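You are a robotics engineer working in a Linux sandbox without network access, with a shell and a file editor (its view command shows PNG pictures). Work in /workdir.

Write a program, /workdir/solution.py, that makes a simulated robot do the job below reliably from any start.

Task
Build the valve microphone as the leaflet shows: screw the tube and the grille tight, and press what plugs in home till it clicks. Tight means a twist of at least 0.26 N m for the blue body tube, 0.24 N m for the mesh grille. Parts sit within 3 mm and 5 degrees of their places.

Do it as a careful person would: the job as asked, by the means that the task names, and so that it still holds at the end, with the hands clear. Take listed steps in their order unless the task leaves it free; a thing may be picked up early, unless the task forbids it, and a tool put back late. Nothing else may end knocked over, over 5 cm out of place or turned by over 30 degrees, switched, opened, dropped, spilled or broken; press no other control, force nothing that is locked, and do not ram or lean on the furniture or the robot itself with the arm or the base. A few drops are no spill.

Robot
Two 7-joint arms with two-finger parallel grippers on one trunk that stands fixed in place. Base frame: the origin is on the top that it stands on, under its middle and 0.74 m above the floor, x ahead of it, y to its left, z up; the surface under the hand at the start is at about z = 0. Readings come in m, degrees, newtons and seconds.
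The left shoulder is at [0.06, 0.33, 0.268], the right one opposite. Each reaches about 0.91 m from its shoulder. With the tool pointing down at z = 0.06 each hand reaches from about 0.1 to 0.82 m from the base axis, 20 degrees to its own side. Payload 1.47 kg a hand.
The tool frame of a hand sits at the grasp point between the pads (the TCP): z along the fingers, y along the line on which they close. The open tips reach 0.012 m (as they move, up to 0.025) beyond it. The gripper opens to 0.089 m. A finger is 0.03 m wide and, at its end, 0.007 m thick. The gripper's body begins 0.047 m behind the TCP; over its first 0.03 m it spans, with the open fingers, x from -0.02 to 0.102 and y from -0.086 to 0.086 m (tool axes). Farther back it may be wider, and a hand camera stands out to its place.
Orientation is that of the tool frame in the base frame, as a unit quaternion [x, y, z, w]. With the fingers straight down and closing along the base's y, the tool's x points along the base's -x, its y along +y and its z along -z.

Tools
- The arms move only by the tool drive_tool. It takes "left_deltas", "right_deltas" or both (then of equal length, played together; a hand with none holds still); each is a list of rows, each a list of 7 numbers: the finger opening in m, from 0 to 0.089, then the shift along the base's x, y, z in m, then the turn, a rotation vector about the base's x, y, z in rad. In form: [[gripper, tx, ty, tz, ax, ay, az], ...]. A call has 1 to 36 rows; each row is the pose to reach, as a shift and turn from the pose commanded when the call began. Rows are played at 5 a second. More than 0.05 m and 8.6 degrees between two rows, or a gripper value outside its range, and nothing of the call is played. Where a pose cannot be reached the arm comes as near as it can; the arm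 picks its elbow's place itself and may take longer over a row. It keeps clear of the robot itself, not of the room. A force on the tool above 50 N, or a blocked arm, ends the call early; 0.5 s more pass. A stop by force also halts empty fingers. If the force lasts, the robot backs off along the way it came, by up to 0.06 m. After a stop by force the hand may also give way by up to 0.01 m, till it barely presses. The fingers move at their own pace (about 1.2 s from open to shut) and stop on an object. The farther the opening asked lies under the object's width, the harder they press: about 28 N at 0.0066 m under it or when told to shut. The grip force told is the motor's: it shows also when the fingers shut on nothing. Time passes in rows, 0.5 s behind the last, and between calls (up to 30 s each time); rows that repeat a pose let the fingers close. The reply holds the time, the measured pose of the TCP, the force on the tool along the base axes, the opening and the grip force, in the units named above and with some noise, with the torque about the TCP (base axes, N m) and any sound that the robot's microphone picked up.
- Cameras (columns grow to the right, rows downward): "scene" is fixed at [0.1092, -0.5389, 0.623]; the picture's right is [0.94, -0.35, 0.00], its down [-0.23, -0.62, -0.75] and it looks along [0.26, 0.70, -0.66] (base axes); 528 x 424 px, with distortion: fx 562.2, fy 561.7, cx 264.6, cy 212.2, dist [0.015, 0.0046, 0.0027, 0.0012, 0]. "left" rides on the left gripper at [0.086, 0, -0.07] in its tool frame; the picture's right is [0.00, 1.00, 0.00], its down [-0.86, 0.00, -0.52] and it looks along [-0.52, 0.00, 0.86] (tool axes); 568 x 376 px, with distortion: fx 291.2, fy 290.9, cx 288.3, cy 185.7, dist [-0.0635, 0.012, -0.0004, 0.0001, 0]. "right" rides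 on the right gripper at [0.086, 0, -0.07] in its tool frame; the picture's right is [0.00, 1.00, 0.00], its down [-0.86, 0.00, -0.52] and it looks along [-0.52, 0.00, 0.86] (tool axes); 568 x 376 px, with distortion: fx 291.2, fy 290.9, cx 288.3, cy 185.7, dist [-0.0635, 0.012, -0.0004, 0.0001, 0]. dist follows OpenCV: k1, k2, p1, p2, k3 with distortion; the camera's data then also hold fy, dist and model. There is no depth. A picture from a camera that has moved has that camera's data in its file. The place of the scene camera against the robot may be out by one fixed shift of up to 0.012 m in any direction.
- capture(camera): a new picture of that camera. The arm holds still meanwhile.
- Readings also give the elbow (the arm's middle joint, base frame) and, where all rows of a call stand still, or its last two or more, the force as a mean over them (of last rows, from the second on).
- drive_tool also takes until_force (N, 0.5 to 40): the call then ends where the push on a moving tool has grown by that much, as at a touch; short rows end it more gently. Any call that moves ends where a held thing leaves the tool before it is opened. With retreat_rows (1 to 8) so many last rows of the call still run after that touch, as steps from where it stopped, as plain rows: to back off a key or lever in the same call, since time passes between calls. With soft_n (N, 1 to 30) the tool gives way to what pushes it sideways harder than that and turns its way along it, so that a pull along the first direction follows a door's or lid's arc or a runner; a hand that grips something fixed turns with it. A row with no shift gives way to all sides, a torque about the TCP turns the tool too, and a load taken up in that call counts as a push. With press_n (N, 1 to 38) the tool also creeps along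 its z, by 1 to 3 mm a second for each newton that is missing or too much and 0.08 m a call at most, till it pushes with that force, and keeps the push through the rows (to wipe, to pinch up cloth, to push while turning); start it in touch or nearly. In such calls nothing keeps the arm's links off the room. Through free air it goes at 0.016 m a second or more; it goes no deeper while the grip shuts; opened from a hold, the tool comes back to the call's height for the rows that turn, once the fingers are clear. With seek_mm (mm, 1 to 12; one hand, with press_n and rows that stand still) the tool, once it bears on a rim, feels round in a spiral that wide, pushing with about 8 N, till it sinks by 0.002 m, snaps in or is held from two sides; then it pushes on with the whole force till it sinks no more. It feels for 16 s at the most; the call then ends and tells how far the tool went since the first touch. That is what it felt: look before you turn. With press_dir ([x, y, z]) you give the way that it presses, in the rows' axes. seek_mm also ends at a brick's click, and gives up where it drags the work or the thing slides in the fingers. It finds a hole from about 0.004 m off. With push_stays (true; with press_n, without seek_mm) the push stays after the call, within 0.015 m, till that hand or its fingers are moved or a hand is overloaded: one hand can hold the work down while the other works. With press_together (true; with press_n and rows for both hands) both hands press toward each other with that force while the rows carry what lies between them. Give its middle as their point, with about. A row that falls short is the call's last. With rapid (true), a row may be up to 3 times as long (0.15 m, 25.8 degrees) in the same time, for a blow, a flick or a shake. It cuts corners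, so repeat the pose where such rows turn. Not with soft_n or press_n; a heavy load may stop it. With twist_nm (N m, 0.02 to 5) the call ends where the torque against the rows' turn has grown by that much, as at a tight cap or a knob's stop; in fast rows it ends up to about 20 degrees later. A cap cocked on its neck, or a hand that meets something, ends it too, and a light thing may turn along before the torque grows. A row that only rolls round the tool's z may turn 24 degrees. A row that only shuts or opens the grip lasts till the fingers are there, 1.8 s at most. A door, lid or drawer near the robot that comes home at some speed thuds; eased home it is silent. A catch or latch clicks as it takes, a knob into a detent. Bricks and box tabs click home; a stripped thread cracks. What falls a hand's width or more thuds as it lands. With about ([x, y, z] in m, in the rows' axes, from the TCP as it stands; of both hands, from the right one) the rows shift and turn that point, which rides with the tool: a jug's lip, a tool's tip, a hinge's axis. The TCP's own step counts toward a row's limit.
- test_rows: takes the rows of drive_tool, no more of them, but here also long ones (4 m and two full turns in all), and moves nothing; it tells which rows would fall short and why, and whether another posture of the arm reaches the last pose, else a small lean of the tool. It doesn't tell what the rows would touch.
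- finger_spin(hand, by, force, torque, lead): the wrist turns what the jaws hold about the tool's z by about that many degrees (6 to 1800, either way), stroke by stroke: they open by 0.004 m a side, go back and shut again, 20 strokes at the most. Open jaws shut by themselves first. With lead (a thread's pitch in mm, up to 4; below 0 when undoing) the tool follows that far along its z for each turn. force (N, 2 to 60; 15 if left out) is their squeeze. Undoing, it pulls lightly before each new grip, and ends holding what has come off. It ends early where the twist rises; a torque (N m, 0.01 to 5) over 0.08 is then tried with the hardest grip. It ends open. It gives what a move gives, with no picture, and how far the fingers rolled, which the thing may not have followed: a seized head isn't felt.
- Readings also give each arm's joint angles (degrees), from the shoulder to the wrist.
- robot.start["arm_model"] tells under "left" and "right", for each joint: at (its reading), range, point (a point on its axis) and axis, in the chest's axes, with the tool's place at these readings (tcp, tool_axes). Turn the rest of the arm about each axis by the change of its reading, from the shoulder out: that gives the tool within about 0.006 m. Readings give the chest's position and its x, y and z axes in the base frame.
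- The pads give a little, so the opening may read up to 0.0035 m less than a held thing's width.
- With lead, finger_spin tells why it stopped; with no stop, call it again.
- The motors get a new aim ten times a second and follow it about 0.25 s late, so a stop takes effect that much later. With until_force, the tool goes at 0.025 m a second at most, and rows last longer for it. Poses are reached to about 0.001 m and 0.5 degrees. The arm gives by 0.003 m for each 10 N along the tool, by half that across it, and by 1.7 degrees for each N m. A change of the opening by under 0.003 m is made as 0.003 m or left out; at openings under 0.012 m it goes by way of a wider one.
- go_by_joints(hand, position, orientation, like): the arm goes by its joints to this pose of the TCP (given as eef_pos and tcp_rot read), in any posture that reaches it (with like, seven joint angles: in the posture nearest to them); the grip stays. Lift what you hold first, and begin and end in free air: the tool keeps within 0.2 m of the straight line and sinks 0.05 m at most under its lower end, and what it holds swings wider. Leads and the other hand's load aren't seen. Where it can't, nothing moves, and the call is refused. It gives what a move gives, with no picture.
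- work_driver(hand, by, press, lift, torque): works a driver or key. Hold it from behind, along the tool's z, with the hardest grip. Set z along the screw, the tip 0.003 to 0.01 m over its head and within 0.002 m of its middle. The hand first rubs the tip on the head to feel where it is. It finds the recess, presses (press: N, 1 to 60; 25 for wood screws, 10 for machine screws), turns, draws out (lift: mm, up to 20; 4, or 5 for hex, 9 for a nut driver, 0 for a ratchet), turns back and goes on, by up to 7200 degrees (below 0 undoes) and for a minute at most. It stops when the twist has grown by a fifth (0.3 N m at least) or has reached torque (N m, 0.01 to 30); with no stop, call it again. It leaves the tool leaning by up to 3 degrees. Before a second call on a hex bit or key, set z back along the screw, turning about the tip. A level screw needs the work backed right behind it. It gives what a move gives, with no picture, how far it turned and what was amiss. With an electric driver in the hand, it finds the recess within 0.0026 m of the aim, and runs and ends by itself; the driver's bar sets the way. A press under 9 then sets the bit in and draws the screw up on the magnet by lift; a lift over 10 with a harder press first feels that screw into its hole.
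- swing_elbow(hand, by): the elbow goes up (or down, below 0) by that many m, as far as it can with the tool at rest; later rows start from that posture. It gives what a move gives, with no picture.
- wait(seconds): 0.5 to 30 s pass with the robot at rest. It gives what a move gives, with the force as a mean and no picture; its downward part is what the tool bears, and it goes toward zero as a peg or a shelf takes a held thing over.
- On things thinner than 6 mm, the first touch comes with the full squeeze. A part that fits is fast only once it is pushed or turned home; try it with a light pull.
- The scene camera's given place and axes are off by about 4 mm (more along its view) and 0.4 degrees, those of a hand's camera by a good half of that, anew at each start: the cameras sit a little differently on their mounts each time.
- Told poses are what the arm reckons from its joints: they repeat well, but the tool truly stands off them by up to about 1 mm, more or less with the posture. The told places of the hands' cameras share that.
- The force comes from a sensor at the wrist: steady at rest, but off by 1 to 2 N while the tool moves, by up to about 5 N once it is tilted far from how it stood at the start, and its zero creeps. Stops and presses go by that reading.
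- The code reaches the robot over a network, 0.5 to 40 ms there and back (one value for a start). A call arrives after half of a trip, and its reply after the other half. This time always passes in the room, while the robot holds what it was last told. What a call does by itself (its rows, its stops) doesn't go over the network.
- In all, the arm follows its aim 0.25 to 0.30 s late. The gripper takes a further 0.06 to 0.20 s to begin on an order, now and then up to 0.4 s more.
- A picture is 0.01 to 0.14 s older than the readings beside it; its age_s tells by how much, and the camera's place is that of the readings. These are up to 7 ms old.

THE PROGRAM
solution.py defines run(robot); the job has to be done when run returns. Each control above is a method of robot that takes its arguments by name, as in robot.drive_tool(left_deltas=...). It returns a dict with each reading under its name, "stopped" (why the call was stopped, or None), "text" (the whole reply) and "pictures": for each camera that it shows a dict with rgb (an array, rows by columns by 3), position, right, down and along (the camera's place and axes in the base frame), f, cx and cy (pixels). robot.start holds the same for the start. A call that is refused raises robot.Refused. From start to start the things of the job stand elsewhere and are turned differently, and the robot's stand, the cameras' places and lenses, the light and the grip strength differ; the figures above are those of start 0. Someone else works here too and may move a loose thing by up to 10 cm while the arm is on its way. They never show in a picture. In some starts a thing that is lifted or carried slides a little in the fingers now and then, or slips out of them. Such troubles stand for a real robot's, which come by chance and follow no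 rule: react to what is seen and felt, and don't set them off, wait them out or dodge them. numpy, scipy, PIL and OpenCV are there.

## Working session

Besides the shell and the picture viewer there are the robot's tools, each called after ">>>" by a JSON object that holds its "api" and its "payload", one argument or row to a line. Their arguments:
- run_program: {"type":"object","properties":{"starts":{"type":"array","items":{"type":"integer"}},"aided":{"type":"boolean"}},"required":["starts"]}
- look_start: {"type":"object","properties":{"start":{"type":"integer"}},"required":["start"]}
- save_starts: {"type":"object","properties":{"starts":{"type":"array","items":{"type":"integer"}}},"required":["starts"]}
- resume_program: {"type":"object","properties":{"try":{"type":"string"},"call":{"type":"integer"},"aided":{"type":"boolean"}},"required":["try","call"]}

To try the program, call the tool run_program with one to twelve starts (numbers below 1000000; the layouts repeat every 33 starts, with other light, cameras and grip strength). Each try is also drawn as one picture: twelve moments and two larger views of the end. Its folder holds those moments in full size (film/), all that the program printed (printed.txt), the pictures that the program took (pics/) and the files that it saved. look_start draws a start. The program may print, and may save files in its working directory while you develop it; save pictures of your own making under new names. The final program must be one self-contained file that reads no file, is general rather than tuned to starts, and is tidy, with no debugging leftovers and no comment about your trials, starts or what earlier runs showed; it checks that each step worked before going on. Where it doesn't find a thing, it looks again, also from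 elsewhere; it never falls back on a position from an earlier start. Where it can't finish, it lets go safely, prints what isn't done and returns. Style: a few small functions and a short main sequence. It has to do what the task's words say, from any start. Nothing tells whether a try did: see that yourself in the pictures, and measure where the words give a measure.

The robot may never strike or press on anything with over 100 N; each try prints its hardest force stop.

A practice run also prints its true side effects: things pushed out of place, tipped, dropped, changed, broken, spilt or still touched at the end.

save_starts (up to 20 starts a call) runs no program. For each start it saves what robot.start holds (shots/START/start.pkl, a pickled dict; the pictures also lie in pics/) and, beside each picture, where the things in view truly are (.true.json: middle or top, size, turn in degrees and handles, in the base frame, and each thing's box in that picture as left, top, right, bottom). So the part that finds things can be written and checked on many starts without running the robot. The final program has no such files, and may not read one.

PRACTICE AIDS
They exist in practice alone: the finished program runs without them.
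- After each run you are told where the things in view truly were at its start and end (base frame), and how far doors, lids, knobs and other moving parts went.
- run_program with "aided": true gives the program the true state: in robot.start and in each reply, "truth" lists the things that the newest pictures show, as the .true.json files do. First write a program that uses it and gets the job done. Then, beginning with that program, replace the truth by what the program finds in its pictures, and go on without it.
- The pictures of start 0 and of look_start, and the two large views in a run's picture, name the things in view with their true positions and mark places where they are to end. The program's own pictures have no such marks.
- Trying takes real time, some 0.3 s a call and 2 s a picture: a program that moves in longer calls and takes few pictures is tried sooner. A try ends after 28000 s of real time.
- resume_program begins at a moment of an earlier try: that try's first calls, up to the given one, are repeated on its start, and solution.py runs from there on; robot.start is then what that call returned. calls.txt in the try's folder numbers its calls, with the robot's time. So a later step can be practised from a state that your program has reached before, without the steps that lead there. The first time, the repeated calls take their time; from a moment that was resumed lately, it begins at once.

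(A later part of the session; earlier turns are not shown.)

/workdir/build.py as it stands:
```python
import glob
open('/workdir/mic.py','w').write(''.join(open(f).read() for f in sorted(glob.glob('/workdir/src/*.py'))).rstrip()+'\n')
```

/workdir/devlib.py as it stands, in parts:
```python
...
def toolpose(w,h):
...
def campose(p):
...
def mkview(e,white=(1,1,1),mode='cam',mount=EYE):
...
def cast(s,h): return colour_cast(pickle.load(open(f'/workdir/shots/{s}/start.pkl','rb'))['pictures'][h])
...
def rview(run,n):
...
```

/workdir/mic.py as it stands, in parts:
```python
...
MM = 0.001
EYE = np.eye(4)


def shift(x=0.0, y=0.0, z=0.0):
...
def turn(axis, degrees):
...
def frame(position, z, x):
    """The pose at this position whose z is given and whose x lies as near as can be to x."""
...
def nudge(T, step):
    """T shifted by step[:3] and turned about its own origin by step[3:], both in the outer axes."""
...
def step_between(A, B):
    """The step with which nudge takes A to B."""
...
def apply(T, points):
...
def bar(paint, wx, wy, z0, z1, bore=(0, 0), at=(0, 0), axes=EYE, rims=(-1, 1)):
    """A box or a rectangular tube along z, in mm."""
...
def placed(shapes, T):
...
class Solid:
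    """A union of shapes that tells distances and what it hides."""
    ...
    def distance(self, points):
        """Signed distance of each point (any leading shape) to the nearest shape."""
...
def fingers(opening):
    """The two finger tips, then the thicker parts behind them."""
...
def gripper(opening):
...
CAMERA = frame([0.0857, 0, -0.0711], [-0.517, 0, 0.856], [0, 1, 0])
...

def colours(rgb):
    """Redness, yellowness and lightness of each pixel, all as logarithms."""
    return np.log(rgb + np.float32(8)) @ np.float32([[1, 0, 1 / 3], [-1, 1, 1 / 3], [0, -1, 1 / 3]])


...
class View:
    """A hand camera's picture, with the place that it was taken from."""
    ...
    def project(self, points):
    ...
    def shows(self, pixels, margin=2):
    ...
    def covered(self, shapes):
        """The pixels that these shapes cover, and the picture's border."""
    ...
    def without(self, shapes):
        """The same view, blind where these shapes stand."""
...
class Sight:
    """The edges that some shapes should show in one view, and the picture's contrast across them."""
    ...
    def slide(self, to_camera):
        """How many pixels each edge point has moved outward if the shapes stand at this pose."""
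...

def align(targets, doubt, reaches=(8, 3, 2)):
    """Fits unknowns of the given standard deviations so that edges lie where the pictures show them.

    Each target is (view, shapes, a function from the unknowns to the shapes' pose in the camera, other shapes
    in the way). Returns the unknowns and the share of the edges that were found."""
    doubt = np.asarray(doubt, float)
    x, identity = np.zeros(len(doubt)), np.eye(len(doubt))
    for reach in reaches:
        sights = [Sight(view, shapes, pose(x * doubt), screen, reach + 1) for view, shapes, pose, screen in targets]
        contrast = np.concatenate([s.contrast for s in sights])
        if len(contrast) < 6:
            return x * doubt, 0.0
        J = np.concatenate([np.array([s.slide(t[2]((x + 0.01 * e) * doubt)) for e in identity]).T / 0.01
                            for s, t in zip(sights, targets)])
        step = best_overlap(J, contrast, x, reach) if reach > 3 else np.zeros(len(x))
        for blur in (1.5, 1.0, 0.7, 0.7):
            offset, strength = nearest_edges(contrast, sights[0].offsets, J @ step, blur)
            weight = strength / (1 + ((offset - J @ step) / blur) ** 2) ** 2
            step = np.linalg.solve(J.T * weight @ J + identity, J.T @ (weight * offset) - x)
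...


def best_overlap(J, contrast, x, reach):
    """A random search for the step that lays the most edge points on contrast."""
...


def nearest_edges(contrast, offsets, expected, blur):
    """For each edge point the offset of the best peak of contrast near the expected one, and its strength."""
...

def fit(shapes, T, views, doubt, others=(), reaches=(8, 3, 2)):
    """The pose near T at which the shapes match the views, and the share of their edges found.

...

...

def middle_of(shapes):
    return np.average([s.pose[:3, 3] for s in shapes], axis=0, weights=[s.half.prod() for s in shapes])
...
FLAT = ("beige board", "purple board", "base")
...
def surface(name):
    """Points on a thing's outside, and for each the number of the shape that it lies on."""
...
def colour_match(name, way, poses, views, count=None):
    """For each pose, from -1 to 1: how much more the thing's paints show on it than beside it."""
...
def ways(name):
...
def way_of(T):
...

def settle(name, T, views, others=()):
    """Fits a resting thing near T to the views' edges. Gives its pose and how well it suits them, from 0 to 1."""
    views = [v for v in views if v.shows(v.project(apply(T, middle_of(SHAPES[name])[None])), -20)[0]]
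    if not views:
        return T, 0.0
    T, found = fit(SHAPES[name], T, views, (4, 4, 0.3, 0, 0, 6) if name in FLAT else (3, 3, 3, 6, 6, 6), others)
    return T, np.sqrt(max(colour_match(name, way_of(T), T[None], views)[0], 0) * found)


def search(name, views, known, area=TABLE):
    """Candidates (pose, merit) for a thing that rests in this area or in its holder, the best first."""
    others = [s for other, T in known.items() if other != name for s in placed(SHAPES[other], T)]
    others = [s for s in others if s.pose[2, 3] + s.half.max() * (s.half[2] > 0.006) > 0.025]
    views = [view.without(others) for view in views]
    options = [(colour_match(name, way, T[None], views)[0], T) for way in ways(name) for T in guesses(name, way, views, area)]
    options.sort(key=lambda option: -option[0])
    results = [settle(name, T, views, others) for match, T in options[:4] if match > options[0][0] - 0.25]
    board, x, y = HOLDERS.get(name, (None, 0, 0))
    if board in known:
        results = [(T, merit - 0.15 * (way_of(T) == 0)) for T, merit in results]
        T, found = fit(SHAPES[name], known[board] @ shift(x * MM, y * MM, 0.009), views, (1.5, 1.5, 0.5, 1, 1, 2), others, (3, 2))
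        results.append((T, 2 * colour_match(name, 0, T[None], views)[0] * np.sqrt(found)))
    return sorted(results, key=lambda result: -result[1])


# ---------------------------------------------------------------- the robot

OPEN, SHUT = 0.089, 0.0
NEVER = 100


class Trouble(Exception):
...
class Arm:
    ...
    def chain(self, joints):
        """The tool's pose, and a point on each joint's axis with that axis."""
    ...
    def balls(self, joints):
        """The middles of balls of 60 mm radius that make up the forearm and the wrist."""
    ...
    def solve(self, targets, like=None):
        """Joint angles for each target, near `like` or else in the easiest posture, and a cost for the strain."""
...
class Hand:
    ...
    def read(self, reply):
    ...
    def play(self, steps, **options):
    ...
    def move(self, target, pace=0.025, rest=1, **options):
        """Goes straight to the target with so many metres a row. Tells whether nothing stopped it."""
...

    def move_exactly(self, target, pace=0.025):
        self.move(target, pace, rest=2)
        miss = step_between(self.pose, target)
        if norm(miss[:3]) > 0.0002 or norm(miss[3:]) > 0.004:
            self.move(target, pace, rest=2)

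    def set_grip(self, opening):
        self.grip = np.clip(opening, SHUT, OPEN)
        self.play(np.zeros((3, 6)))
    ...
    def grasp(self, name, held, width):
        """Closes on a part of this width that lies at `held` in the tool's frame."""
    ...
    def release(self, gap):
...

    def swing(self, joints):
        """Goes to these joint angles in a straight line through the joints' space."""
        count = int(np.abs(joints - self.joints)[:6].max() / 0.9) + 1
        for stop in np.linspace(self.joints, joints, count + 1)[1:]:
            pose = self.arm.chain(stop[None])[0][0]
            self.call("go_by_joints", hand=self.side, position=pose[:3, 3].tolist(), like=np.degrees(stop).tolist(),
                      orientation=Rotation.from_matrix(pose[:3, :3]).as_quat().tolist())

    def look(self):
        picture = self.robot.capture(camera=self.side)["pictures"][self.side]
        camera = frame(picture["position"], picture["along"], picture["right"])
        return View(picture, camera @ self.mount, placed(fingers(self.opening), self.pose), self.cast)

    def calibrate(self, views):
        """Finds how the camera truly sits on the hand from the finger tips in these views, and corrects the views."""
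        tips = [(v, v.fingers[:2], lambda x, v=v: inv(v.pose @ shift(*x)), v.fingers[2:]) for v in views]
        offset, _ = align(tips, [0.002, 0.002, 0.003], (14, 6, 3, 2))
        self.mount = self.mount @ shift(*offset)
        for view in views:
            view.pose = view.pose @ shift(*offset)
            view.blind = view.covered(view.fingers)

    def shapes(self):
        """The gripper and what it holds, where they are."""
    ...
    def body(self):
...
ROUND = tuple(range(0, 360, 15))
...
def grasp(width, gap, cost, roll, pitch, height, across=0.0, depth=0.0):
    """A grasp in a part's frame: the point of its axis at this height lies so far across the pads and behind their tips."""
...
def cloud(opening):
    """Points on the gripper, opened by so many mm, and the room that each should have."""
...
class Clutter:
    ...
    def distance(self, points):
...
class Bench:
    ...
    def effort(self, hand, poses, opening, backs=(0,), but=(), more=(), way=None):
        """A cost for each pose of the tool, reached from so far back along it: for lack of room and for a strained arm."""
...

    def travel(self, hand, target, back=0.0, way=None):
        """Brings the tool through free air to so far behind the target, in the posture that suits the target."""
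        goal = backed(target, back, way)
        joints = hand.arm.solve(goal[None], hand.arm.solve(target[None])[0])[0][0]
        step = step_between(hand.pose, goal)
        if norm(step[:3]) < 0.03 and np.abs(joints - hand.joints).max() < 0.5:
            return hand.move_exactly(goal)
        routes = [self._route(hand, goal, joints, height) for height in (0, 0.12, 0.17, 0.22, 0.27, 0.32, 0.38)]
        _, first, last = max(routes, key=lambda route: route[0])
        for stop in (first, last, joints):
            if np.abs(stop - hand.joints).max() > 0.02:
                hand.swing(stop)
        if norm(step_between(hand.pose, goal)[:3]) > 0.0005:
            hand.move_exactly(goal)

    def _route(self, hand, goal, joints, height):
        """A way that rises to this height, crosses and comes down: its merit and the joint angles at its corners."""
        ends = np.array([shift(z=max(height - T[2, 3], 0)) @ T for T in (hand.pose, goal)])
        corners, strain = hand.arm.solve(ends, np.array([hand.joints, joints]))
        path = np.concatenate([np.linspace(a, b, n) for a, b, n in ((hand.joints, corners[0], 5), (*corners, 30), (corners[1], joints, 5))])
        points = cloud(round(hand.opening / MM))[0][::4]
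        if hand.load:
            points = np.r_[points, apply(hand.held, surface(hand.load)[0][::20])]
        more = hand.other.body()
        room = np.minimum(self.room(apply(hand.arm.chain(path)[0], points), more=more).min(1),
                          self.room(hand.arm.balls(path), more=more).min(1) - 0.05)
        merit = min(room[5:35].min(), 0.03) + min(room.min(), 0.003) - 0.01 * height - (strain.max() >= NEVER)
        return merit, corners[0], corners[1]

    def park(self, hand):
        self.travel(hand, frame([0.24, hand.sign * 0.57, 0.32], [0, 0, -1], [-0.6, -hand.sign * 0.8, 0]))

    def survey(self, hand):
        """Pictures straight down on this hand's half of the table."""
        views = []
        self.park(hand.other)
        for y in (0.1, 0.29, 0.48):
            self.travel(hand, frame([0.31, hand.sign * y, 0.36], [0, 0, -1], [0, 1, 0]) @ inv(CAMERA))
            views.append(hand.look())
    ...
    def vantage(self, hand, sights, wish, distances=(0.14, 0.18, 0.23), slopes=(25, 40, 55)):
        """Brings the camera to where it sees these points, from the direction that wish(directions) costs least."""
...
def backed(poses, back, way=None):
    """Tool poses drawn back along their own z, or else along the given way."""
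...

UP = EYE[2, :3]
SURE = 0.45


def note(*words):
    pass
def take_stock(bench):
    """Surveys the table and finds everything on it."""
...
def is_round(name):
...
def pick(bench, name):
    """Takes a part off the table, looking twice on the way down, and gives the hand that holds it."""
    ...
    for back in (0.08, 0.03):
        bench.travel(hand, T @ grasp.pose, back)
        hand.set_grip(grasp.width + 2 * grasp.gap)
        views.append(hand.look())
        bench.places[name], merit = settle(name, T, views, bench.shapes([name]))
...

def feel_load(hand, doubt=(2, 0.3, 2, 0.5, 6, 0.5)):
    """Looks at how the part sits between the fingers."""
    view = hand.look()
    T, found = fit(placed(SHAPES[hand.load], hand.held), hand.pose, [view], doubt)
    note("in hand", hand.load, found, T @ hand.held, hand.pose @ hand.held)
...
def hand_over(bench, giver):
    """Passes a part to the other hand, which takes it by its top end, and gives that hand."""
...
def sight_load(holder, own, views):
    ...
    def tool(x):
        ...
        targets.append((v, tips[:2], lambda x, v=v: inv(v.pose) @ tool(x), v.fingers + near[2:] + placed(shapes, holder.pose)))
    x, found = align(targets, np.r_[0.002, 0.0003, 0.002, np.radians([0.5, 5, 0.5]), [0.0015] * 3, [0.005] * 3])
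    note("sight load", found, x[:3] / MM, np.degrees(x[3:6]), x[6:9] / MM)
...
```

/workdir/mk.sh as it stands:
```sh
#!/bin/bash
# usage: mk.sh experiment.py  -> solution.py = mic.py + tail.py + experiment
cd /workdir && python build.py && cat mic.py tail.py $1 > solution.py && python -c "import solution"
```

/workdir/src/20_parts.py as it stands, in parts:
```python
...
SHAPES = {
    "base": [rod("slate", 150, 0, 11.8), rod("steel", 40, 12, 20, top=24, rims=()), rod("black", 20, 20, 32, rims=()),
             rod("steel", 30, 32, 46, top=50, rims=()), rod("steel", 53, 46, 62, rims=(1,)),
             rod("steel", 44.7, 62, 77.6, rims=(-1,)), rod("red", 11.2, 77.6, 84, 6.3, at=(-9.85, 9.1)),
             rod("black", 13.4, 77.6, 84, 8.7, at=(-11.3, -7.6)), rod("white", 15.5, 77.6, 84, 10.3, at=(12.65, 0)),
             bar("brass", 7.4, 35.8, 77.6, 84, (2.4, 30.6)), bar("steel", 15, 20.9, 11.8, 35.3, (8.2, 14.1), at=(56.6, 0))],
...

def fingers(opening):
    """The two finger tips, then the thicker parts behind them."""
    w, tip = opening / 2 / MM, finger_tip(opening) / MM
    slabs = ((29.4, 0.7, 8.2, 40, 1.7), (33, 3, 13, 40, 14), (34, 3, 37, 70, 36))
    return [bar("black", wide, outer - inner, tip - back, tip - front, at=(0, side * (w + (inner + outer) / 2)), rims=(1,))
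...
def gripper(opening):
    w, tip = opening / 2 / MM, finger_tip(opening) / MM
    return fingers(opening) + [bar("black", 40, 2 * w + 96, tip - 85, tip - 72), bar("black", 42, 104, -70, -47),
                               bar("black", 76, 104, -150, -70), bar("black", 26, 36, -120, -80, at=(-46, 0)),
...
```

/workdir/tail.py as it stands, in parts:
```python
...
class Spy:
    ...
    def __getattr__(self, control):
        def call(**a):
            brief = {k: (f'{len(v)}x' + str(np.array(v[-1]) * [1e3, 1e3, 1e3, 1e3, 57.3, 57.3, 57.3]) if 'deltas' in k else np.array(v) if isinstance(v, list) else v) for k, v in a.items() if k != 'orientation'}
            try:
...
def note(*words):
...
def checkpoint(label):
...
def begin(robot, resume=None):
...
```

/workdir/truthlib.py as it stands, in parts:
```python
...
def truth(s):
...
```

```bash
cd /workdir && export OMP_NUM_THREADS=1 OPENBLAS_NUM_THREADS=1 && cat > t22.py <<'EOF'
from devlib import *
for s in (1,2,3):
    st=pickle.load(open(f'shots/{s}/start.pkl','rb'))
    for h in ('left','right'):
        print(s,h,'start',np.array(st[h+'_eef_pos']),step_between(CAMERA,inv(toolpose(st,h))@campose(st['pictures'][h]))*1000)
    for f in sorted(glob.glob(f'runs/010_start{s}/view*.pkl'))[::3]:
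        n=int(f[-8:-4]); v=rview(f'010_start{s}',n)
        print('  ',v.d['side'],step_between(CAMERA,inv(v.tool)@v.pose)*1000)
for s in (0,1):
    L=pickle.load(open(f'runs/007_start{s}/log.pkl','rb'))
    for n,h,az,el,r in L: print(s,h,np.array(r['w'][h+'_eef_pos']),step_between(CAMERA,inv(toolpose(r['w'],h))@campose(r['pictures'][h]))*1000)
print({k:v for k,v in r['pictures'][h].items() if k!='rgb'})
EOF
python t22.py
```

```text
1 left start [0.39 0.25 0.35] [-0.54 -0.88 -0.07 -2.55 -0.92  0.16]
1 right start [ 0.45 -0.11  0.26] [-0.5  -0.1   0.1  -1.39 -1.39  0.96]
   left [ 0.59 -1.01 -0.52 -0.79 -0.38  0.99]
   left [ 0.57 -1.1  -0.15 -1.14 -1.45 -0.01]
   left [ 0.57 -1.1  -0.15 -1.21 -1.35 -0.05]
   right [-0.23  0.34  0.05  0.47  1.08  0.74]
   right [-0.16  0.15  0.02 -2.13  0.35  0.93]
2 left start [0.39 0.51 0.28] [-0.3   0.63  0.2   0.79 -2.25  1.18]
2 right start [0.46 0.01 0.28] [ 0.1   0.1   0.3   0.46 -1.8   2.05]
   left [-0.68  0.34  0.12  2.79 -1.43  1.73]
   left [-0.82  0.32  0.12  2.76 -1.26  1.58]
   left [-0.82  0.32  0.12  2.73 -1.16  1.48]
   right [ 0.48 -0.1   0.52 -1.45 -2.62  2.75]
   right [ 0.52  0.18  0.22 -0.75 -2.71  3.09]
3 left start [0.38 0.09 0.31] [ 0.3  -0.87  0.2  -1.52 -0.8  -1.73]
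3 right start [ 0.34 -0.2   0.35] [-0.4   0.19  0.1  -1.   -0.58 -1.18]
   left [ 0.85 -0.17  0.05 -1.99 -1.78  0.44]
   left [ 0.91 -0.09 -0.05 -2.06 -1.73  0.4 ]
   left [ 1.05 -0.07 -0.26 -1.95 -1.56  0.34]
   right [-0.51 -0.07  0.15 -2.3   0.83 -1.54]
   right [-0.51 -0.07  0.25 -2.19  0.82 -1.45]
0 right [ 0.35 -0.48  0.26] [ 0.39  0.39  0.41 -0.66  0.78 -0.97]
0 right [ 0.35 -0.29  0.26] [ 0.27  0.47  0.62  0.75 -0.38  0.42]
0 right [ 0.35 -0.1   0.26] [ 0.22  0.21  0.31 -1.31  0.28 -0.22]
0 right [0.22 0.17 0.17] [ 0.02  0.19  0.31 -0.72  0.82 -0.78]
0 right [0.24 0.16 0.17] [-0.44 -0.11  0.05  0.42 -0.78 -0.32]
0 left [0.35 0.48 0.26] [-0.29  0.79  0.   -0.33 -0.02 -0.25]
0 left [0.35 0.29 0.26] [-0.1   0.72 -0.31  0.51 -0.38 -0.12]
0 left [0.35 0.1  0.26] [-0.27  0.42 -0.03 -1.31 -0.15 -0.4 ]
0 left [0.22 0.18 0.17] [-0.32  0.54  0.31 -1.    0.05 -1.66]
0 left [0.24 0.19 0.17] [ 0.88  0.51 -0.1   0.67  0.42 -0.7 ]
1 right [ 0.35 -0.48  0.26] [ 0.02  0.56  0.07 -1.74 -1.52  0.16]
1 right [ 0.35 -0.29  0.26] [ 0.02  0.    0.27 -2.25 -1.15  0.04]
1 right [ 0.35 -0.1   0.26] [ 0.17  0.02  0.01 -2.12 -0.75  0.17]
1 right [0.35 0.06 0.17] [-0.41  0.29  0.28  0.54 -2.9   1.88]
1 right [0.37 0.05 0.17] [ 0.33 -0.21  0.    0.3  -1.38  0.94]
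1 left [0.35 0.48 0.26] [-0.05 -0.78 -0.32 -0.73  0.84  1.06]
1 left [0.35 0.29 0.26] [-0.08 -1.21 -0.09 -2.75 -0.86 -0.59]
1 left [0.35 0.1  0.26] [-0.   -1.09 -0.4  -1.71 -0.36 -0.34]
1 left [0.35 0.07 0.17] [-0.81 -0.63 -0.29 -2.39 -1.18  0.62]
1 left [0.37 0.07 0.17] [-0.73  0.94 -0.3  -0.27  0.83  1.45]
{'position': array([0.41, 0.15, 0.25]), 'right': array([ 0.86, -0.5 ,  0.  ]), 'down': array([-0.43, -0.74,  0.52]), 'along': array([-0.26, -0.45, -0.86]), 'f': 291.2, 'cx': 288.3, 'cy': 185.7, 'fy': 290.9, 'dist': array([-0.06,  0.01, -0.  ,  0.  ,  0.  ]), 'model': 'radial', 'age_s': 0.031}
```

```bash
cd /workdir && export OMP_NUM_THREADS=1 OPENBLAS_NUM_THREADS=1 && cat > t22.py <<'EOF'
from devlib import *
for s in (1,2,3):
  A=[rview(f'010_start{s}',int(f[-8:-4])) for f in sorted(glob.glob(f'runs/010_start{s}/view*.pkl'))]
  for h in ('left','right'):
    V=[v for v in A if v.d['side']==h]
    for v in V: v.pose=v.tool@CAMERA
    def tg(v,k,dz=None):
        side=(-1,1)[k]
        return (v,v.fingers[k:k+1],lambda x: inv(v.pose@shift(*x[:3])@turn('z',np.degrees(x[4])))@v.tool@shift(y=side*x[3])@inv(v.tool),v.fingers[2:])
    o,fd=align([tg(v,k) for v in V for k in (0,1)],[0.002,0.002,0.003,0.001,0.004],(14,6,3,2))
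    print(s,h,o*1000,'%.2f'%fd, end=' | ')
    for v in V:
        T=v.pose@shift(*o[:3])@turn('z',np.degrees(o[4]))
        t=[(v,v.fingers[k:k+1],lambda x,k=k: inv(T)@v.tool@shift(x[2],(2*k-1)*(o[3]+x[0]),x[1])@inv(v.tool),v.fingers[2:]) for k in (0,1)]
        e,_=align(t,[0.0005,0.001,0.00001],(3,2,2)); print('%.0f:'%(v.d['opening']*1000),(e[:2]*1000).round(1),end=' ')
    print()
EOF
python t22.py
```

```text
1 left [ 3.33 -2.06 -0.12 -0.51  2.09] 0.67 | 89: [0. 0.] 70: [-0.  0.] 50: [-0. -0.] 30: [-0.  -0.1] 14: [-0.  0.] 50: [-0. -0.] 89: [0. 0.] 
1 right [-1.15  1.41  2.53 -0.73 -0.29] 0.62 | 89: [0.1 0.1] 70: [0. 0.] 50: [-0.  -0.1] 30: [-0.  -0.2] 14: [-0.1  0.1] 50: [-0.  -0.1] 89: [0.1 0.1] 
2 left [-0.57 -0.35  3.9  -0.5  -1.79] 0.64 | 89: [ 0. -0.] 70: [ 0.1 -0. ] 50: [0.  0.1] 30: [-0.1  0.2] 14: [-0.   0.2] 50: [0.  0.1] 89: [ 0. -0.] 
2 right [-1.1   3.23 -6.07 -0.59  0.25] 0.65 | 89: [0. 0.] 70: [0.1 0. ] 50: [-0.  0.] 30: [-0.   0.2] 14: [-0.  0.] 50: [-0.  -0.1] 89: [0.  0.1] 
3 left [ 0.48 -0.06 -2.81 -0.6   2.49] 0.67 | 89: [ 0.1 -0. ] 70: [0.  0.1] 50: [-0.1  0.1] 30: [0.  0.1] 14: [-0.   0.1] 50: [-0.1  0. ] 89: [ 0.1 -0. ] 
3 right [ 2.22  2.33 -1.72 -0.58  2.83] 0.64 | 89: [0.1 0. ] 70: [0. 0.] 50: [-0.   0.1] 30: [-0.   0.2] 14: [-0.   0.3] 50: [-0.   0.1] 89: [0.1 0. ] 
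```

```bash
cd /workdir && export OMP_NUM_THREADS=1 OPENBLAS_NUM_THREADS=1 && python - <<'EOF'
p='/workdir/src/20_parts.py'; s=open(p).read()
s=s.replace('''def fingers(opening):
    """The two finger tips, then the thicker parts behind them."""''','''def fingers(opening, rounding=1.7):
    """The two finger tips, as short as their rounded corners make them look, then the thicker parts behind them."""''')
s=s.replace("((29.4, 0.7, 8.2, 40, 1.7), (33, 3, 13, 40, 14), (34, 3, 37, 70, 36))","((29.4, 0.1, 7.6, 40, rounding), (33, 3, 13, 40, 14), (34, 3, 37, 70, 36))")
s=s.replace("return fingers(opening) + [","return fingers(opening, 0) + [")
open(p,'w').write(s)
EOF
python build.py; cat > t23.py <<'EOF'
from devlib import *
F=pickle.load(open('found7.pkl','rb'))
def calib(V):
    tips=[(v,v.fingers[:2],lambda x,v=v: inv(v.pose@shift(*x[:3])@turn('z',np.degrees(x[3]))),v.fingers[2:]) for v in V]
    o,_=align(tips,[0.002,0.002,0.004,0.004],(14,6,3,2)); return o
from multiprocessing import Pool
def one(s):
    L=pickle.load(open(f'runs/007_start{s}/log.pkl','rb')); out={}
    for mode in ('cam','tool'):
        res=[]; ms=[]
        for h in ('left','right'):
            V=[mkview(e,white=cast(s,h),mode=mode) for e in L if e[1]==h]
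            o=calib(V); ms.append(o)
            for v in V:
                v.pose=v.pose@shift(*o[:3])@turn('z',np.degrees(o[3]))
                if v.name=='base':
                    T,f=fit(SHAPES['base'],F[s]['base'],[v],(3,3,3,0,0,2),reaches=(6,3,2,2))
                    d=apply(T,np.array([[0,0,0.042]]))[0]-v.truth['microphone base']['centre']
                    res.append(np.r_[d*1000,v.pose[:3,:3].T@d*1000])
        out[mode]=np.array(res); out['m']=ms
    return out
with Pool(2) as p: R=p.map(one,range(11))
for mode in ('cam','tool'):
    A=np.concatenate([r[mode] for r in R]); print(mode,'mean',A.mean(0),'sd',A.std(0))
    print('  within start sd',np.mean([r[mode][:,:3].std(0) for r in R if len(r[mode])==4],0))
M=np.concatenate([r['m'] for r in R])*1000; print(M.mean(0),M.std(0))
EOF
python t23.py
```

```text
cam mean [ 0.02 -0.14 -1.2  -0.19  0.15  1.49] sd [1.04 1.04 0.39 0.78 0.76 0.56]
  within start sd [0.8  0.82 0.25]
tool mean [-0.01 -0.24 -1.2  -0.2   0.14  1.48] sd [0.82 0.82 0.37 0.49 0.5  0.48]
  within start sd [0.69 0.71 0.28]
[ 0.31  0.34 -0.13  0.  ] [1.68 1.39 2.87 2.  ]
```

```bash
cd /workdir && export OMP_NUM_THREADS=1 OPENBLAS_NUM_THREADS=1 && cat > edit.py <<'EOF'
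import glob
def sub(file, old, new, count=1):
    p=glob.glob(f'/workdir/src/{file}*.py')[0] if file[0].isdigit() else f'/workdir/{file}'
    s=open(p).read()
    assert s.count(old)>=1, f'not found in {p}: {old[:60]}'
    assert count!=1 or s.count(old)==1, f'ambiguous in {p}: {old[:60]}'
    open(p,'w').write(s.replace(old,new))
def between(file, start, end, new):
    p=glob.glob(f'/workdir/src/{file}*.py')[0] if file[0].isdigit() else f'/workdir/{file}'
    s=open(p).read(); assert s.count(start)==1, f'{start} x{s.count(start)}'; i=s.index(start); j=s.index(end,i+1) if end else len(s)
    open(p,'w').write(s[:i]+new+s[j:])
EOF
python - <<'EOF'
from edit import *
between('30','def align(','def best_overlap','''def align(targets, doubt, reaches=(8, 3, 2), ties=None):
    """Fits unknowns of the given standard deviations so that edges lie where the pictures show them.

    Each target is (view, shapes, a function from the unknowns to the shapes' pose in the camera, other shapes
    in the way); ties(unknowns) should come near zero too. Returns the unknowns and each target's share of edges found."""
    doubt = np.asarray(doubt, float)
    x, identity = np.zeros(len(doubt)), np.eye(len(doubt))
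    for reach in reaches:
        sights = [Sight(view, shapes, pose(x * doubt), screen, reach + 1) for view, shapes, pose, screen in targets]
        contrast = np.concatenate([s.contrast for s in sights])
        if len(contrast) < 6:
            return x * doubt, np.zeros(len(targets))
        owner = np.repeat(np.eye(len(targets)), [len(s.at) for s in sights], axis=0)
        J = np.concatenate([np.array([s.slide(t[2]((x + 0.01 * e) * doubt)) for e in identity]).T / 0.01
                            for s, t in zip(sights, targets)])
        step = np.r_[best_overlap(J, contrast, x, reach) if reach > 3 else 0 * x, np.zeros(len(targets))]
        J = np.c_[J, SWELL * owner]
        slack, K = np.zeros(1), np.zeros((1, len(step)))
        if ties and reach <= 3:
            slack = ties(x * doubt)
            K = np.array([(ties((x + 0.05 * e) * doubt) - slack) / 0.05 for e in identity] + [0 * slack] * len(targets)).T
        for blur in (1.5, 1.0, 0.7, 0.7):
            offset, strength = nearest_edges(contrast, sights[0].offsets, J @ step, blur)
            weight, hold = strength / (1 + ((offset - J @ step) / blur) ** 2) ** 2, 1 / (1 + ((slack + K @ step) / 4) ** 2)
            step = np.linalg.solve(J.T * weight @ J + K.T * hold @ K + np.eye(len(step)),
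                                   J.T @ (weight * offset) - K.T @ (hold * slack) - np.r_[x, np.zeros(len(targets))])
        x = x + step[:len(x)]
    return x * doubt, (strength * np.exp(-(offset - J @ step) ** 2 / 1.5)) @ owner / (owner.sum(0) + 6 / len(targets))


''')
sub('30','def colours(rgb):','SWELL = 0.3  # pixels by which all of a thing\'s edges may seem to lie farther out or in\n\n\ndef colours(rgb):')
between('30','def fit(','def middle_of','''def fit(shapes, T, views, doubt, others=(), reaches=(8, 3, 2), ties=None):
    """The pose near T at which the shapes match the views, and the share of their edges found.

    The doubt holds three shifts in mm and three turns in degrees along the shapes' own axes."""
    pivot = shift(*middle_of(shapes))

    def moved(x):
        return T @ nudge(pivot, x) @ inv(pivot)

    targets = [(v, shapes, lambda x, back=inv(v.pose): back @ moved(x), v.fingers + list(others)) for v in views]
    x, found = align(targets, spans(doubt), reaches, ties and (lambda x: ties(moved(x))))
    return moved(x), found @ found / (found.sum() + 1e-9)


def spans(*doubts):
    return np.concatenate([np.r_[np.array(d[:3]) * MM, np.radians(d[3:])] for d in doubts]) + 1e-7


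''')
between('40','def settle(','def search','''def settle(name, T, views, others=()):
    """Fits a thing that rests near T, among these other shapes, to the views. Gives its pose and a merit from 0 to 1."""
    views = [v for v in views if v.shows(v.project(apply(T, middle_of(SHAPES[name])[None])), -20)[0]]
    if not views:
        return T, 0.0
    if name in FLAT:
        T, found = fit(SHAPES[name], T, views, (4, 4, 0.3, 0, 0, 6), others)
    else:
        T, found = fit(SHAPES[name], T, views, (3, 3, 3, 6, 6, 6), tall(others), ties=support(name, T, others))
    return T, np.sqrt(max(colour_match(name, way_of(T), T[None], views)[0], 0) * found)


def support(name, T, others):
    """A function of a thing's pose that is zero where the thing touches something on every side of its middle."""
    points = surface(name)[0]
    offsets = (points - middle_of(SHAPES[name])) @ T[:3, :3].T
    level = frame([0, 0, 0], UP, T[:3, 2] + 0.1 * T[:3, 0])[:3, :2]
    sides = np.r_[level.T, -level.T] @ offsets.T > -0.002
    solid = Solid(list(others) + [bar("wood", 4000, 4000, -50, 0)])

    def gaps(pose):
        return np.where(sides, solid.distance(apply(pose, points)), 1).min(1) / 0.0006

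    return gaps


def tall(shapes):
    return [s for s in shapes if s.pose[2, 3] + s.half.max() * (s.half[2] > 0.006) > 0.025]


''')
sub('40','''    others = [s for s in others if s.pose[2, 3] + s.half.max() * (s.half[2] > 0.006) > 0.025]
    views = [view.without(others) for view in views]''','''    views = [view.without(tall(others)) for view in views]''')
sub('40',"(1.5, 1.5, 0.5, 1, 1, 2), others, (3, 2))","(1.5, 1.5, 0.5, 1, 1, 2), tall(others), (3, 2))")
sub('40',"(4, 4, 0.3, 0, 0, 6), others)","(4, 4, 0.3, 0, 0, 6), tall(others))")
sub('10','EYE = np.eye(4)\n','EYE = np.eye(4)\nUP = EYE[2, :3]\n')
sub('70','UP = EYE[2, :3]\n','')
between('50','    def move_exactly','    def set_grip','''    def move_exactly(self, target, pace=0.025):
        self.move(target, pace, rest=2)
        for _ in range(3):
            miss = step_between(self.pose, target)
            if norm(miss[:3]) > 0.0003 or norm(miss[3:]) > 0.006:
                self.play([0.6 * miss] * 2)

''')
between('50','    def swing(','    def shapes','''    def swing(self, joints):
        pose = self.arm.chain(joints[None])[0][0]
        self.call("go_by_joints", hand=self.side, position=pose[:3, 3].tolist(), like=np.degrees(joints).tolist(),
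                  orientation=Rotation.from_matrix(pose[:3, :3]).as_quat().tolist())

    def look(self):
        self.call("wait", seconds=0.5)
        picture = self.robot.capture(camera=self.side)["pictures"][self.side]
        return View(picture, self.pose @ CAMERA @ self.mount, placed(fingers(self.opening), self.pose), self.cast)

    def calibrate(self, views):
        """Finds how the camera truly sits on the hand from the finger tips in these views, and corrects the views."""
        tips = [(v, v.fingers[:2], lambda x, v=v: inv(v.pose @ nudge(EYE, x)), v.fingers[2:]) for v in views]
        offset = nudge(EYE, align(tips, spans((2, 2, 4, 0, 0, 0.25)), (14, 6, 3, 2))[0])
        self.mount = self.mount @ offset
        for view in views:
            view.pose = view.pose @ offset
            view.blind = view.covered(view.fingers)

''')
between('60','    def travel(','    def park','''    def travel(self, hand, target, back=0.0, way=None):
        """Brings the tool through free air to so far behind the target, in the posture that suits the target."""
        goal = backed(target, back, way)
        joints = hand.arm.solve(goal[None], hand.arm.solve(target[None])[0])[0][0]
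        if np.abs(joints - hand.joints).max() < 0.6 and self._clearance(hand, np.linspace(hand.joints, joints, 8)).min() > 0.001:
            hand.move(goal, rest=0)
            return
        routes = [self._route(hand, goal, joints, height) for height in (0, 0.12, 0.17, 0.22, 0.27, 0.32, 0.38)]
        for stop in max(routes, key=lambda route: route[0])[1]:
            if np.abs(stop - hand.joints).max() > 0.06 or norm(hand.arm.chain(stop[None])[0][0, :3, 3] - hand.pose[:3, 3]) > 0.004:
                hand.swing(stop)

    def _route(self, hand, goal, joints, height):
        """A way that rises to this height, crosses and comes down: its merit and the joint angles at its stops."""
        ends = np.array([shift(z=max(height - T[2, 3], 0)) @ T for T in (hand.pose, goal)])
        corners, strain = hand.arm.solve(ends, np.array([hand.joints, joints]))
        stops = np.linspace(*corners, int(np.abs(corners[1] - corners[0])[:6].max() / 0.7) + 2)
        straight = hand.arm.chain(stops)[0]
        straight[:, :3, 3] = np.linspace(*ends[:, :3, 3], len(stops))
        nearer, trouble = hand.arm.solve(straight, stops)
        keep = (trouble >= NEVER) | (np.abs(nearer - stops).max(1) > 0.7)
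        stops = np.r_[[hand.joints], np.where(keep[:, None], stops, nearer), [joints]]
        room = self._clearance(hand, np.concatenate(np.linspace(stops[:-1], stops[1:], 8, axis=1)))
        return min(room[8:-8].min(), 0.03) + min(room.min(), 0.003) - 0.01 * height - (strain.max() >= NEVER), stops[1:]

    def _clearance(self, hand, path):
        """For each posture, the room that the arm, its gripper and its load have."""
        points, more = cloud(round(hand.opening / MM))[0][::4], hand.other.body()
        if hand.load:
            points = np.r_[points, apply(hand.held, surface(hand.load)[0][::20])]
        return np.minimum(self.room(apply(hand.arm.chain(path)[0], points), more=more).min(1),
                          self.room(hand.arm.balls(path), more=more).min(1) - 0.05)

''')
sub('60','''        for y in (0.1, 0.29, 0.48):
            self.travel(hand, frame([0.31, hand.sign * y, 0.36], [0, 0, -1], [0, 1, 0]) @ inv(CAMERA))''','''        for y in (0.48, 0.29, 0.1):
            self.travel(hand, frame([0.31, hand.sign * y, 0.36], [0, 0, -1], [0, 1, 0]) @ inv(CAMERA))''')
sub('70','''    x, found = align(targets, np.r_[0.002, 0.0003, 0.002, np.radians([0.5, 5, 0.5]), [0.0015] * 3, [0.005] * 3])''','''    x, found = align(targets, spans(IN_HAND, BETWEEN_ARMS))''')
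sub('70','def feel_load(hand, doubt=(2, 0.3, 2, 0.5, 6, 0.5)):','def feel_load(hand):')
sub('70','hand.pose, [view], doubt)','hand.pose, [view], IN_HAND)')
sub('70','SURE = 0.45\n','SURE = 0.45\nIN_HAND = (1.5, 0.3, 1.5, 0.5, 4, 0.5)\nBETWEEN_ARMS = (1.2, 1.2, 1.2, 0.3, 0.3, 0.3)\n')
sub('70','''        bench.travel(hand, T @ grasp.pose, back)
        hand.set_grip(grasp.width + 2 * grasp.gap)
''','''        hand.grip = grasp.width + 2 * grasp.gap
        bench.travel(hand, T @ grasp.pose, back)
        hand.set_grip(hand.grip)
''')
EOF
cat > src/80_fitting.py <<'EOF'


# ---------------------------------------------------------------- fitting parts

# Where each part's lower end comes to sit on the base, and the height at which it meets what takes it, in mm.
SEATS = {
    "transformer": (-11.3, -7.6, 77.5, 84), "capacitor": (-9.85, 9.1, 77.5, 84), "valve": (12.65, 0, 77.5, 84),
    "circuit board": (0, 0, 77.6, 84), "rubber ring": (0, 0, 62, 77.6), "tube": (0, 0, 68, 77.6),
    "brass ring": (0, 0, 148, 164), "capsule": (0, 0, 166, 173.6), "grille": (0, 0, 154, 164),
    "post": (56.6, 0, 12, 35.3), "pop screen": (56.6, 0, 117, 137),
}


def choose_seat(bench, hand):
    """The held part's place on the base, rolled so that the hand has most room there."""
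    name = hand.load
    seats = np.array([shift(*np.array(SEATS[name][:3]) * MM) @ turn("z", roll) for roll in (ROUND if is_round(name) else (0, 180))])
    poses = bench.places["base"] @ seats @ inv(hand.held)
    cost = bench.effort(hand, poses, hand.opening + 0.007, (0, 0.01, 0.03, 0.06), way=UP)
    note("seat", name, np.sort(cost)[:3])
    return seats[cost.argmin()]


def tool_over(bench, hand, seat, height):
    """The tool's pose that holds the part so high over where it first meets its place."""
    return bench.places["base"] @ shift(z=SEATS[hand.load][3] * MM - seat[2, 3] + height) @ seat @ inv(hand.held)


def relate(bench, hand):
    """Looks with both cameras and corrects how the part sits in the hand and where the base stands for that hand."""
    own, watch = hand.look(), hand.other.look()
    load, base = placed(SHAPES[hand.load], hand.held), bench.places["base"]
    built = SHAPES["base"] + [s for name, T in bench.fitted.items() for s in placed(SHAPES[name], T)]
    pivot, head = shift(*middle_of(load)), shift(z=0.08)

    def part(x):
        return hand.pose @ nudge(pivot, x[:6]) @ inv(pivot)

    def stand(x):
        return base @ nudge(head, x[6:12]) @ inv(head)

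    targets = []
    for view in (own, watch):
        def camera(x, view=view):
            return inv(nudge(view.pose, x[12:] * (view is watch)))
        screen = view.fingers + placed(gripper(hand.opening)[:8], hand.pose) * (view is watch)
        targets += [(view, load, lambda x, camera=camera: camera(x) @ part(x), screen + placed(built, base)),
                    (view, built, lambda x, camera=camera: camera(x) @ stand(x), screen + placed(load, hand.pose))]
    x, found = align(targets, spans(IN_HAND, (1.5, 1.5, 1, 0.2, 0.2, 1.5), BETWEEN_ARMS), (6, 3, 2, 2))
    hand.held, bench.places["base"] = inv(hand.pose) @ part(x) @ hand.held, stand(x)
    note("relate", hand.load, found, x[:3] / MM, np.degrees(x[3:6]), x[6:9] / MM, np.degrees(x[9:12]), x[12:15] / MM, hand.pose @ hand.held)
    return found


def present(bench, hand, height=0.005):
    """Holds the part true over its place, with the other hand watching from the side. Gives its place on the base."""
    seat = choose_seat(bench, hand)
    tops = [apply(T, surface(name)[0])[:, 2].max() for name, T in bench.fitted.items()]
    clear = max(max(tops, default=0) - SEATS[hand.load][3] * MM, 0) + 0.008
    bench.travel(hand, tool_over(bench, hand, seat, 0), clear, UP)
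    sights = apply(hand.pose @ hand.held, np.array([[0, 0, 0], [0, 0, 0.005]]))
    sights = np.r_[sights, sights - [0, 0, clear - 0.002]]
    bench.vantage(hand.other, sights, lambda ways: 3 * np.abs(ways @ hand.pose[:3, 0]) - ways[:, 2])
    relate(bench, hand)
    for lift in (clear, height):
        hand.move(tool_over(bench, hand, seat, lift), 0.01)
    relate(bench, hand)
    hand.move_exactly(tool_over(bench, hand, seat, 0.002))
    return seat
EOF
cat > e1.py <<'EOF'


def run(robot):
    bench = begin(robot)
    try:
        take_stock(bench)
        for name in ('transformer', 'capacitor', 'valve', 'circuit board'):
            checkpoint(name)
            lying = way_of(bench.places[name])
            hand = pick(bench, name)
            if lying:
                hand = hand_over(bench, hand)
            checkpoint('held')
            seat = present(bench, hand)
            checkpoint('presented')
            hand.play(np.zeros((10, 6)), press_n=20, seek_mm=3)
            note('pressed', name, hand.pose @ hand.held)
            hand.other.look()
            hand.call('wait', seconds=0.5)
            hand.release(0.0035)
            bench.fitted[name] = seat
            hand.move(shift(z=0.07) @ hand.pose, 0.015)
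            hand.other.look()
            note('left', name, bench.poses()[name])
    except Exception:
        print(traceback.format_exc())
EOF
sed -i "s/extra = \[l for l in r\['text'\].split('\\\\n') if not l.startswith(('left_', 'right_', 'chest', 'time'))\]/extra = [l for l in r['text'].split('\\\\n') if not l.startswith(('left_', 'right_', 'chest', 'time')) and 'joints allow' not in l]/" tail.py; sed -i "s/if k != 'orientation'}/if k not in ('orientation', 'like', 'position')}/" tail.py; grep -n "extra =" tail.py; ./mk.sh e1.py
```

```text
32:            extra = [l for l in r['text'].split('\n') if not l.startswith(('left_', 'right_', 'chest', 'time')) and 'joints allow' not in l]
```

>>> {"api": "run_program", "payload": {
  "starts": [0],
  "aided": true
}}

```text
start 0: the program ran to its end; ended at 126 s after 74 calls; force stops 0; side effects: mk coil is still touched; picture: runs/011_start0/film.png
truly, at the start (base frame, m): microphone base middle [0.232, 0.176, 0.042], turned 75.0 degrees; rubber ring middle [0.344, 0.457, 0.013], turned 27.0 degrees; brass ring middle [0.282, 0.014, 0.013], turned 2.0 degrees; copper transformer middle [0.288, 0.342, 0.016], turned 74.0 degrees; red capacitor middle [0.413, 0.397, 0.014], turned 138.0 degrees; glass valve middle [0.265, 0.497, 0.037], turned -94.0 degrees; circuit board middle [0.344, 0.532, 0.011], turned -149.0 degrees; blue body tube middle [0.427, 0.061, 0.033], turned -21.0 degrees; gold capsule middle [0.25, -0.06, 0.03], turned -90.0 degrees; mesh grille middle [0.297, -0.133, 0.036], turned 119.0 degrees; metal post middle [0.37, -0.047, 0.072], turned -90.0 degrees; pop screen middle [0.37, -0.13, 0.062], turned -90.0 degrees; purple parts board middle [0.31, -0.055,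 0.017], turned -90.0 degrees; microphone leaflet middle [0.606, 0.234, 0.133], turned -87.0 degrees; beige parts board middle [0.321, 0.433, 0.011], turned -94.0 degrees; teal t-shirt middle [0.614, 0.683, 0.048], its own corners (two of the hem, then the upper outer ends) [[0.52, 0.674, 0.008], [0.624, 0.702, 0.006], [0.533, 0.554, 0.016], [0.545, 0.742, 0.005]], the middle of its top edge [0.724, 0.65, 0.009], 12% lying open
truly, at the end (base frame, m): microphone base middle [0.232, 0.176, 0.042], turned 75.0 degrees; rubber ring middle [0.344, 0.457, 0.013], turned 27.0 degrees; brass ring middle [0.282, 0.014, 0.013], turned 2.0 degrees; copper transformer middle [0.248, 0.017, 0.099], turned 64.0 degrees; red capacitor middle [0.413, 0.397, 0.014], turned 138.0 degrees; blue body tube middle [0.427, 0.061, 0.033], turned -21.0 degrees; gold capsule middle [0.25, -0.06, 0.03], turned -90.0 degrees; mesh grille middle [0.297, -0.133, 0.036], turned 119.0 degrees; metal post middle [0.37, -0.047, 0.072], turned -90.0 degrees; pop screen middle [0.37, -0.13, 0.062], turned -90.0 degrees; purple parts board middle [0.31, -0.055, 0.017], turned -90.0 degrees; microphone leaflet middle [0.606, 0.234, 0.133], turned -87.0 degrees; beige parts board middle [0.321, 0.433, 0.011], turned -94.0 degrees; cassette case middle [0.663, -0.154, 0.026], turned -93.0 degrees; cassette case middle [0.665, -0.15, 0.009], turned -84.0 degrees
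Traceback (most recent call last):
  File "solution.py", line 1338, in run
    seat = present(bench, hand)
  File "solution.py", line 1226, in present
    bench.travel(hand, tool_over(bench, hand, seat, 0), clear, UP)
    ~~~~~~~~~~~~^^^^^^^^^^^^^^^^^^^^^^^^^^^^^^^^^^^^^^^^^^^^^^^^^^
  File "solution.py", line 966, in travel
    hand.swing(stop)
    ~~~~~~~~~~^^^^^^
  File "solution.py", line 772, in swing
    self.call("go_by_joints", hand=self.side, position=pose[:3, 3].tolist(), like=np.degrees(joints).tolist(),
    ~~~~~~~~~^^^^^^^^^^^^^^^^^^^^^^^^^^^^^^^^^^^^^^^^^^^^^^^^^^^^^^^^^^^^^^^^^^^^^^^^^^^^^^^^^^^^^^^^^^^^^^^^^
  File "solution.py", line 723, in call
    reply = getattr(self.robot, control)(**arguments)
  File "solution.py", line 1256, in call
    r = getattr(self.robot, control)(**a)
Refused: it found no way there; nothing moved
```

```bash
cd /workdir && grep -v "go_by_joints\| wait \|capture" runs/011_start0/log.txt | cut -c1-420 | grep -v "^  #" ; grep "press_n\|stopped\|REFUSED" runs/011_start0/log.txt
```

```text
found base 0.72
found beige board 0.53
found purple board 0.51
found tube 0.66
found pop screen 0.77
found post 0.50
found grille 0.71
found circuit board 0.79
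found rubber ring 0.85
found brass ring 0.77
found capsule 1.21
found capacitor 0.78
found transformer 0.76
found valve 0.41
== CHECKPOINT 32 transformer cpu=25
pick transformer left 1.49 1.00
seen transformer 0.73 c=[287.7 341.6  16.1] tilt=89.3 c=[287.9 342.1  16.2] tilt=91.0 TRUE [288. 342.  16.] tilt=90 yaw=74.0
seen transformer 0.66 c=[288.1 341.5  16.2] tilt=87.3 c=[287.7 341.6  16.1] tilt=89.3 TRUE [288. 342.  16.] tilt=90 yaw=74.0
in hand transformer 0.68 c=[303.9 337.1  62.8] tilt=88.5 c=[305.2 336.9  63.2] tilt=87.3 TRUE [305. 337.  63.] tilt=90 yaw=75.0
hand over transformer 9.49 1.36 [0.25 0.04 0.07]
sight load [0.68 0.76 0.25 0.7  0.43] [-0.76  0.24  0.93] [-0.15 -0.32 -0.37] [1.65 0.46 1.13]
in hand transformer 0.53 c=[248.1  18.2  68.7] tilt=45.4 c=[247.8  17.2  68.6] tilt=44.2 TRUE [248.  18.  69.] tilt=45 yaw=64.0
== CHECKPOINT 72 held cpu=28
seat transformer [0. 0. 0.]
  #74 REFUSED go_by_joints {'hand': 'right'}: it found no way there; nothing moved
```

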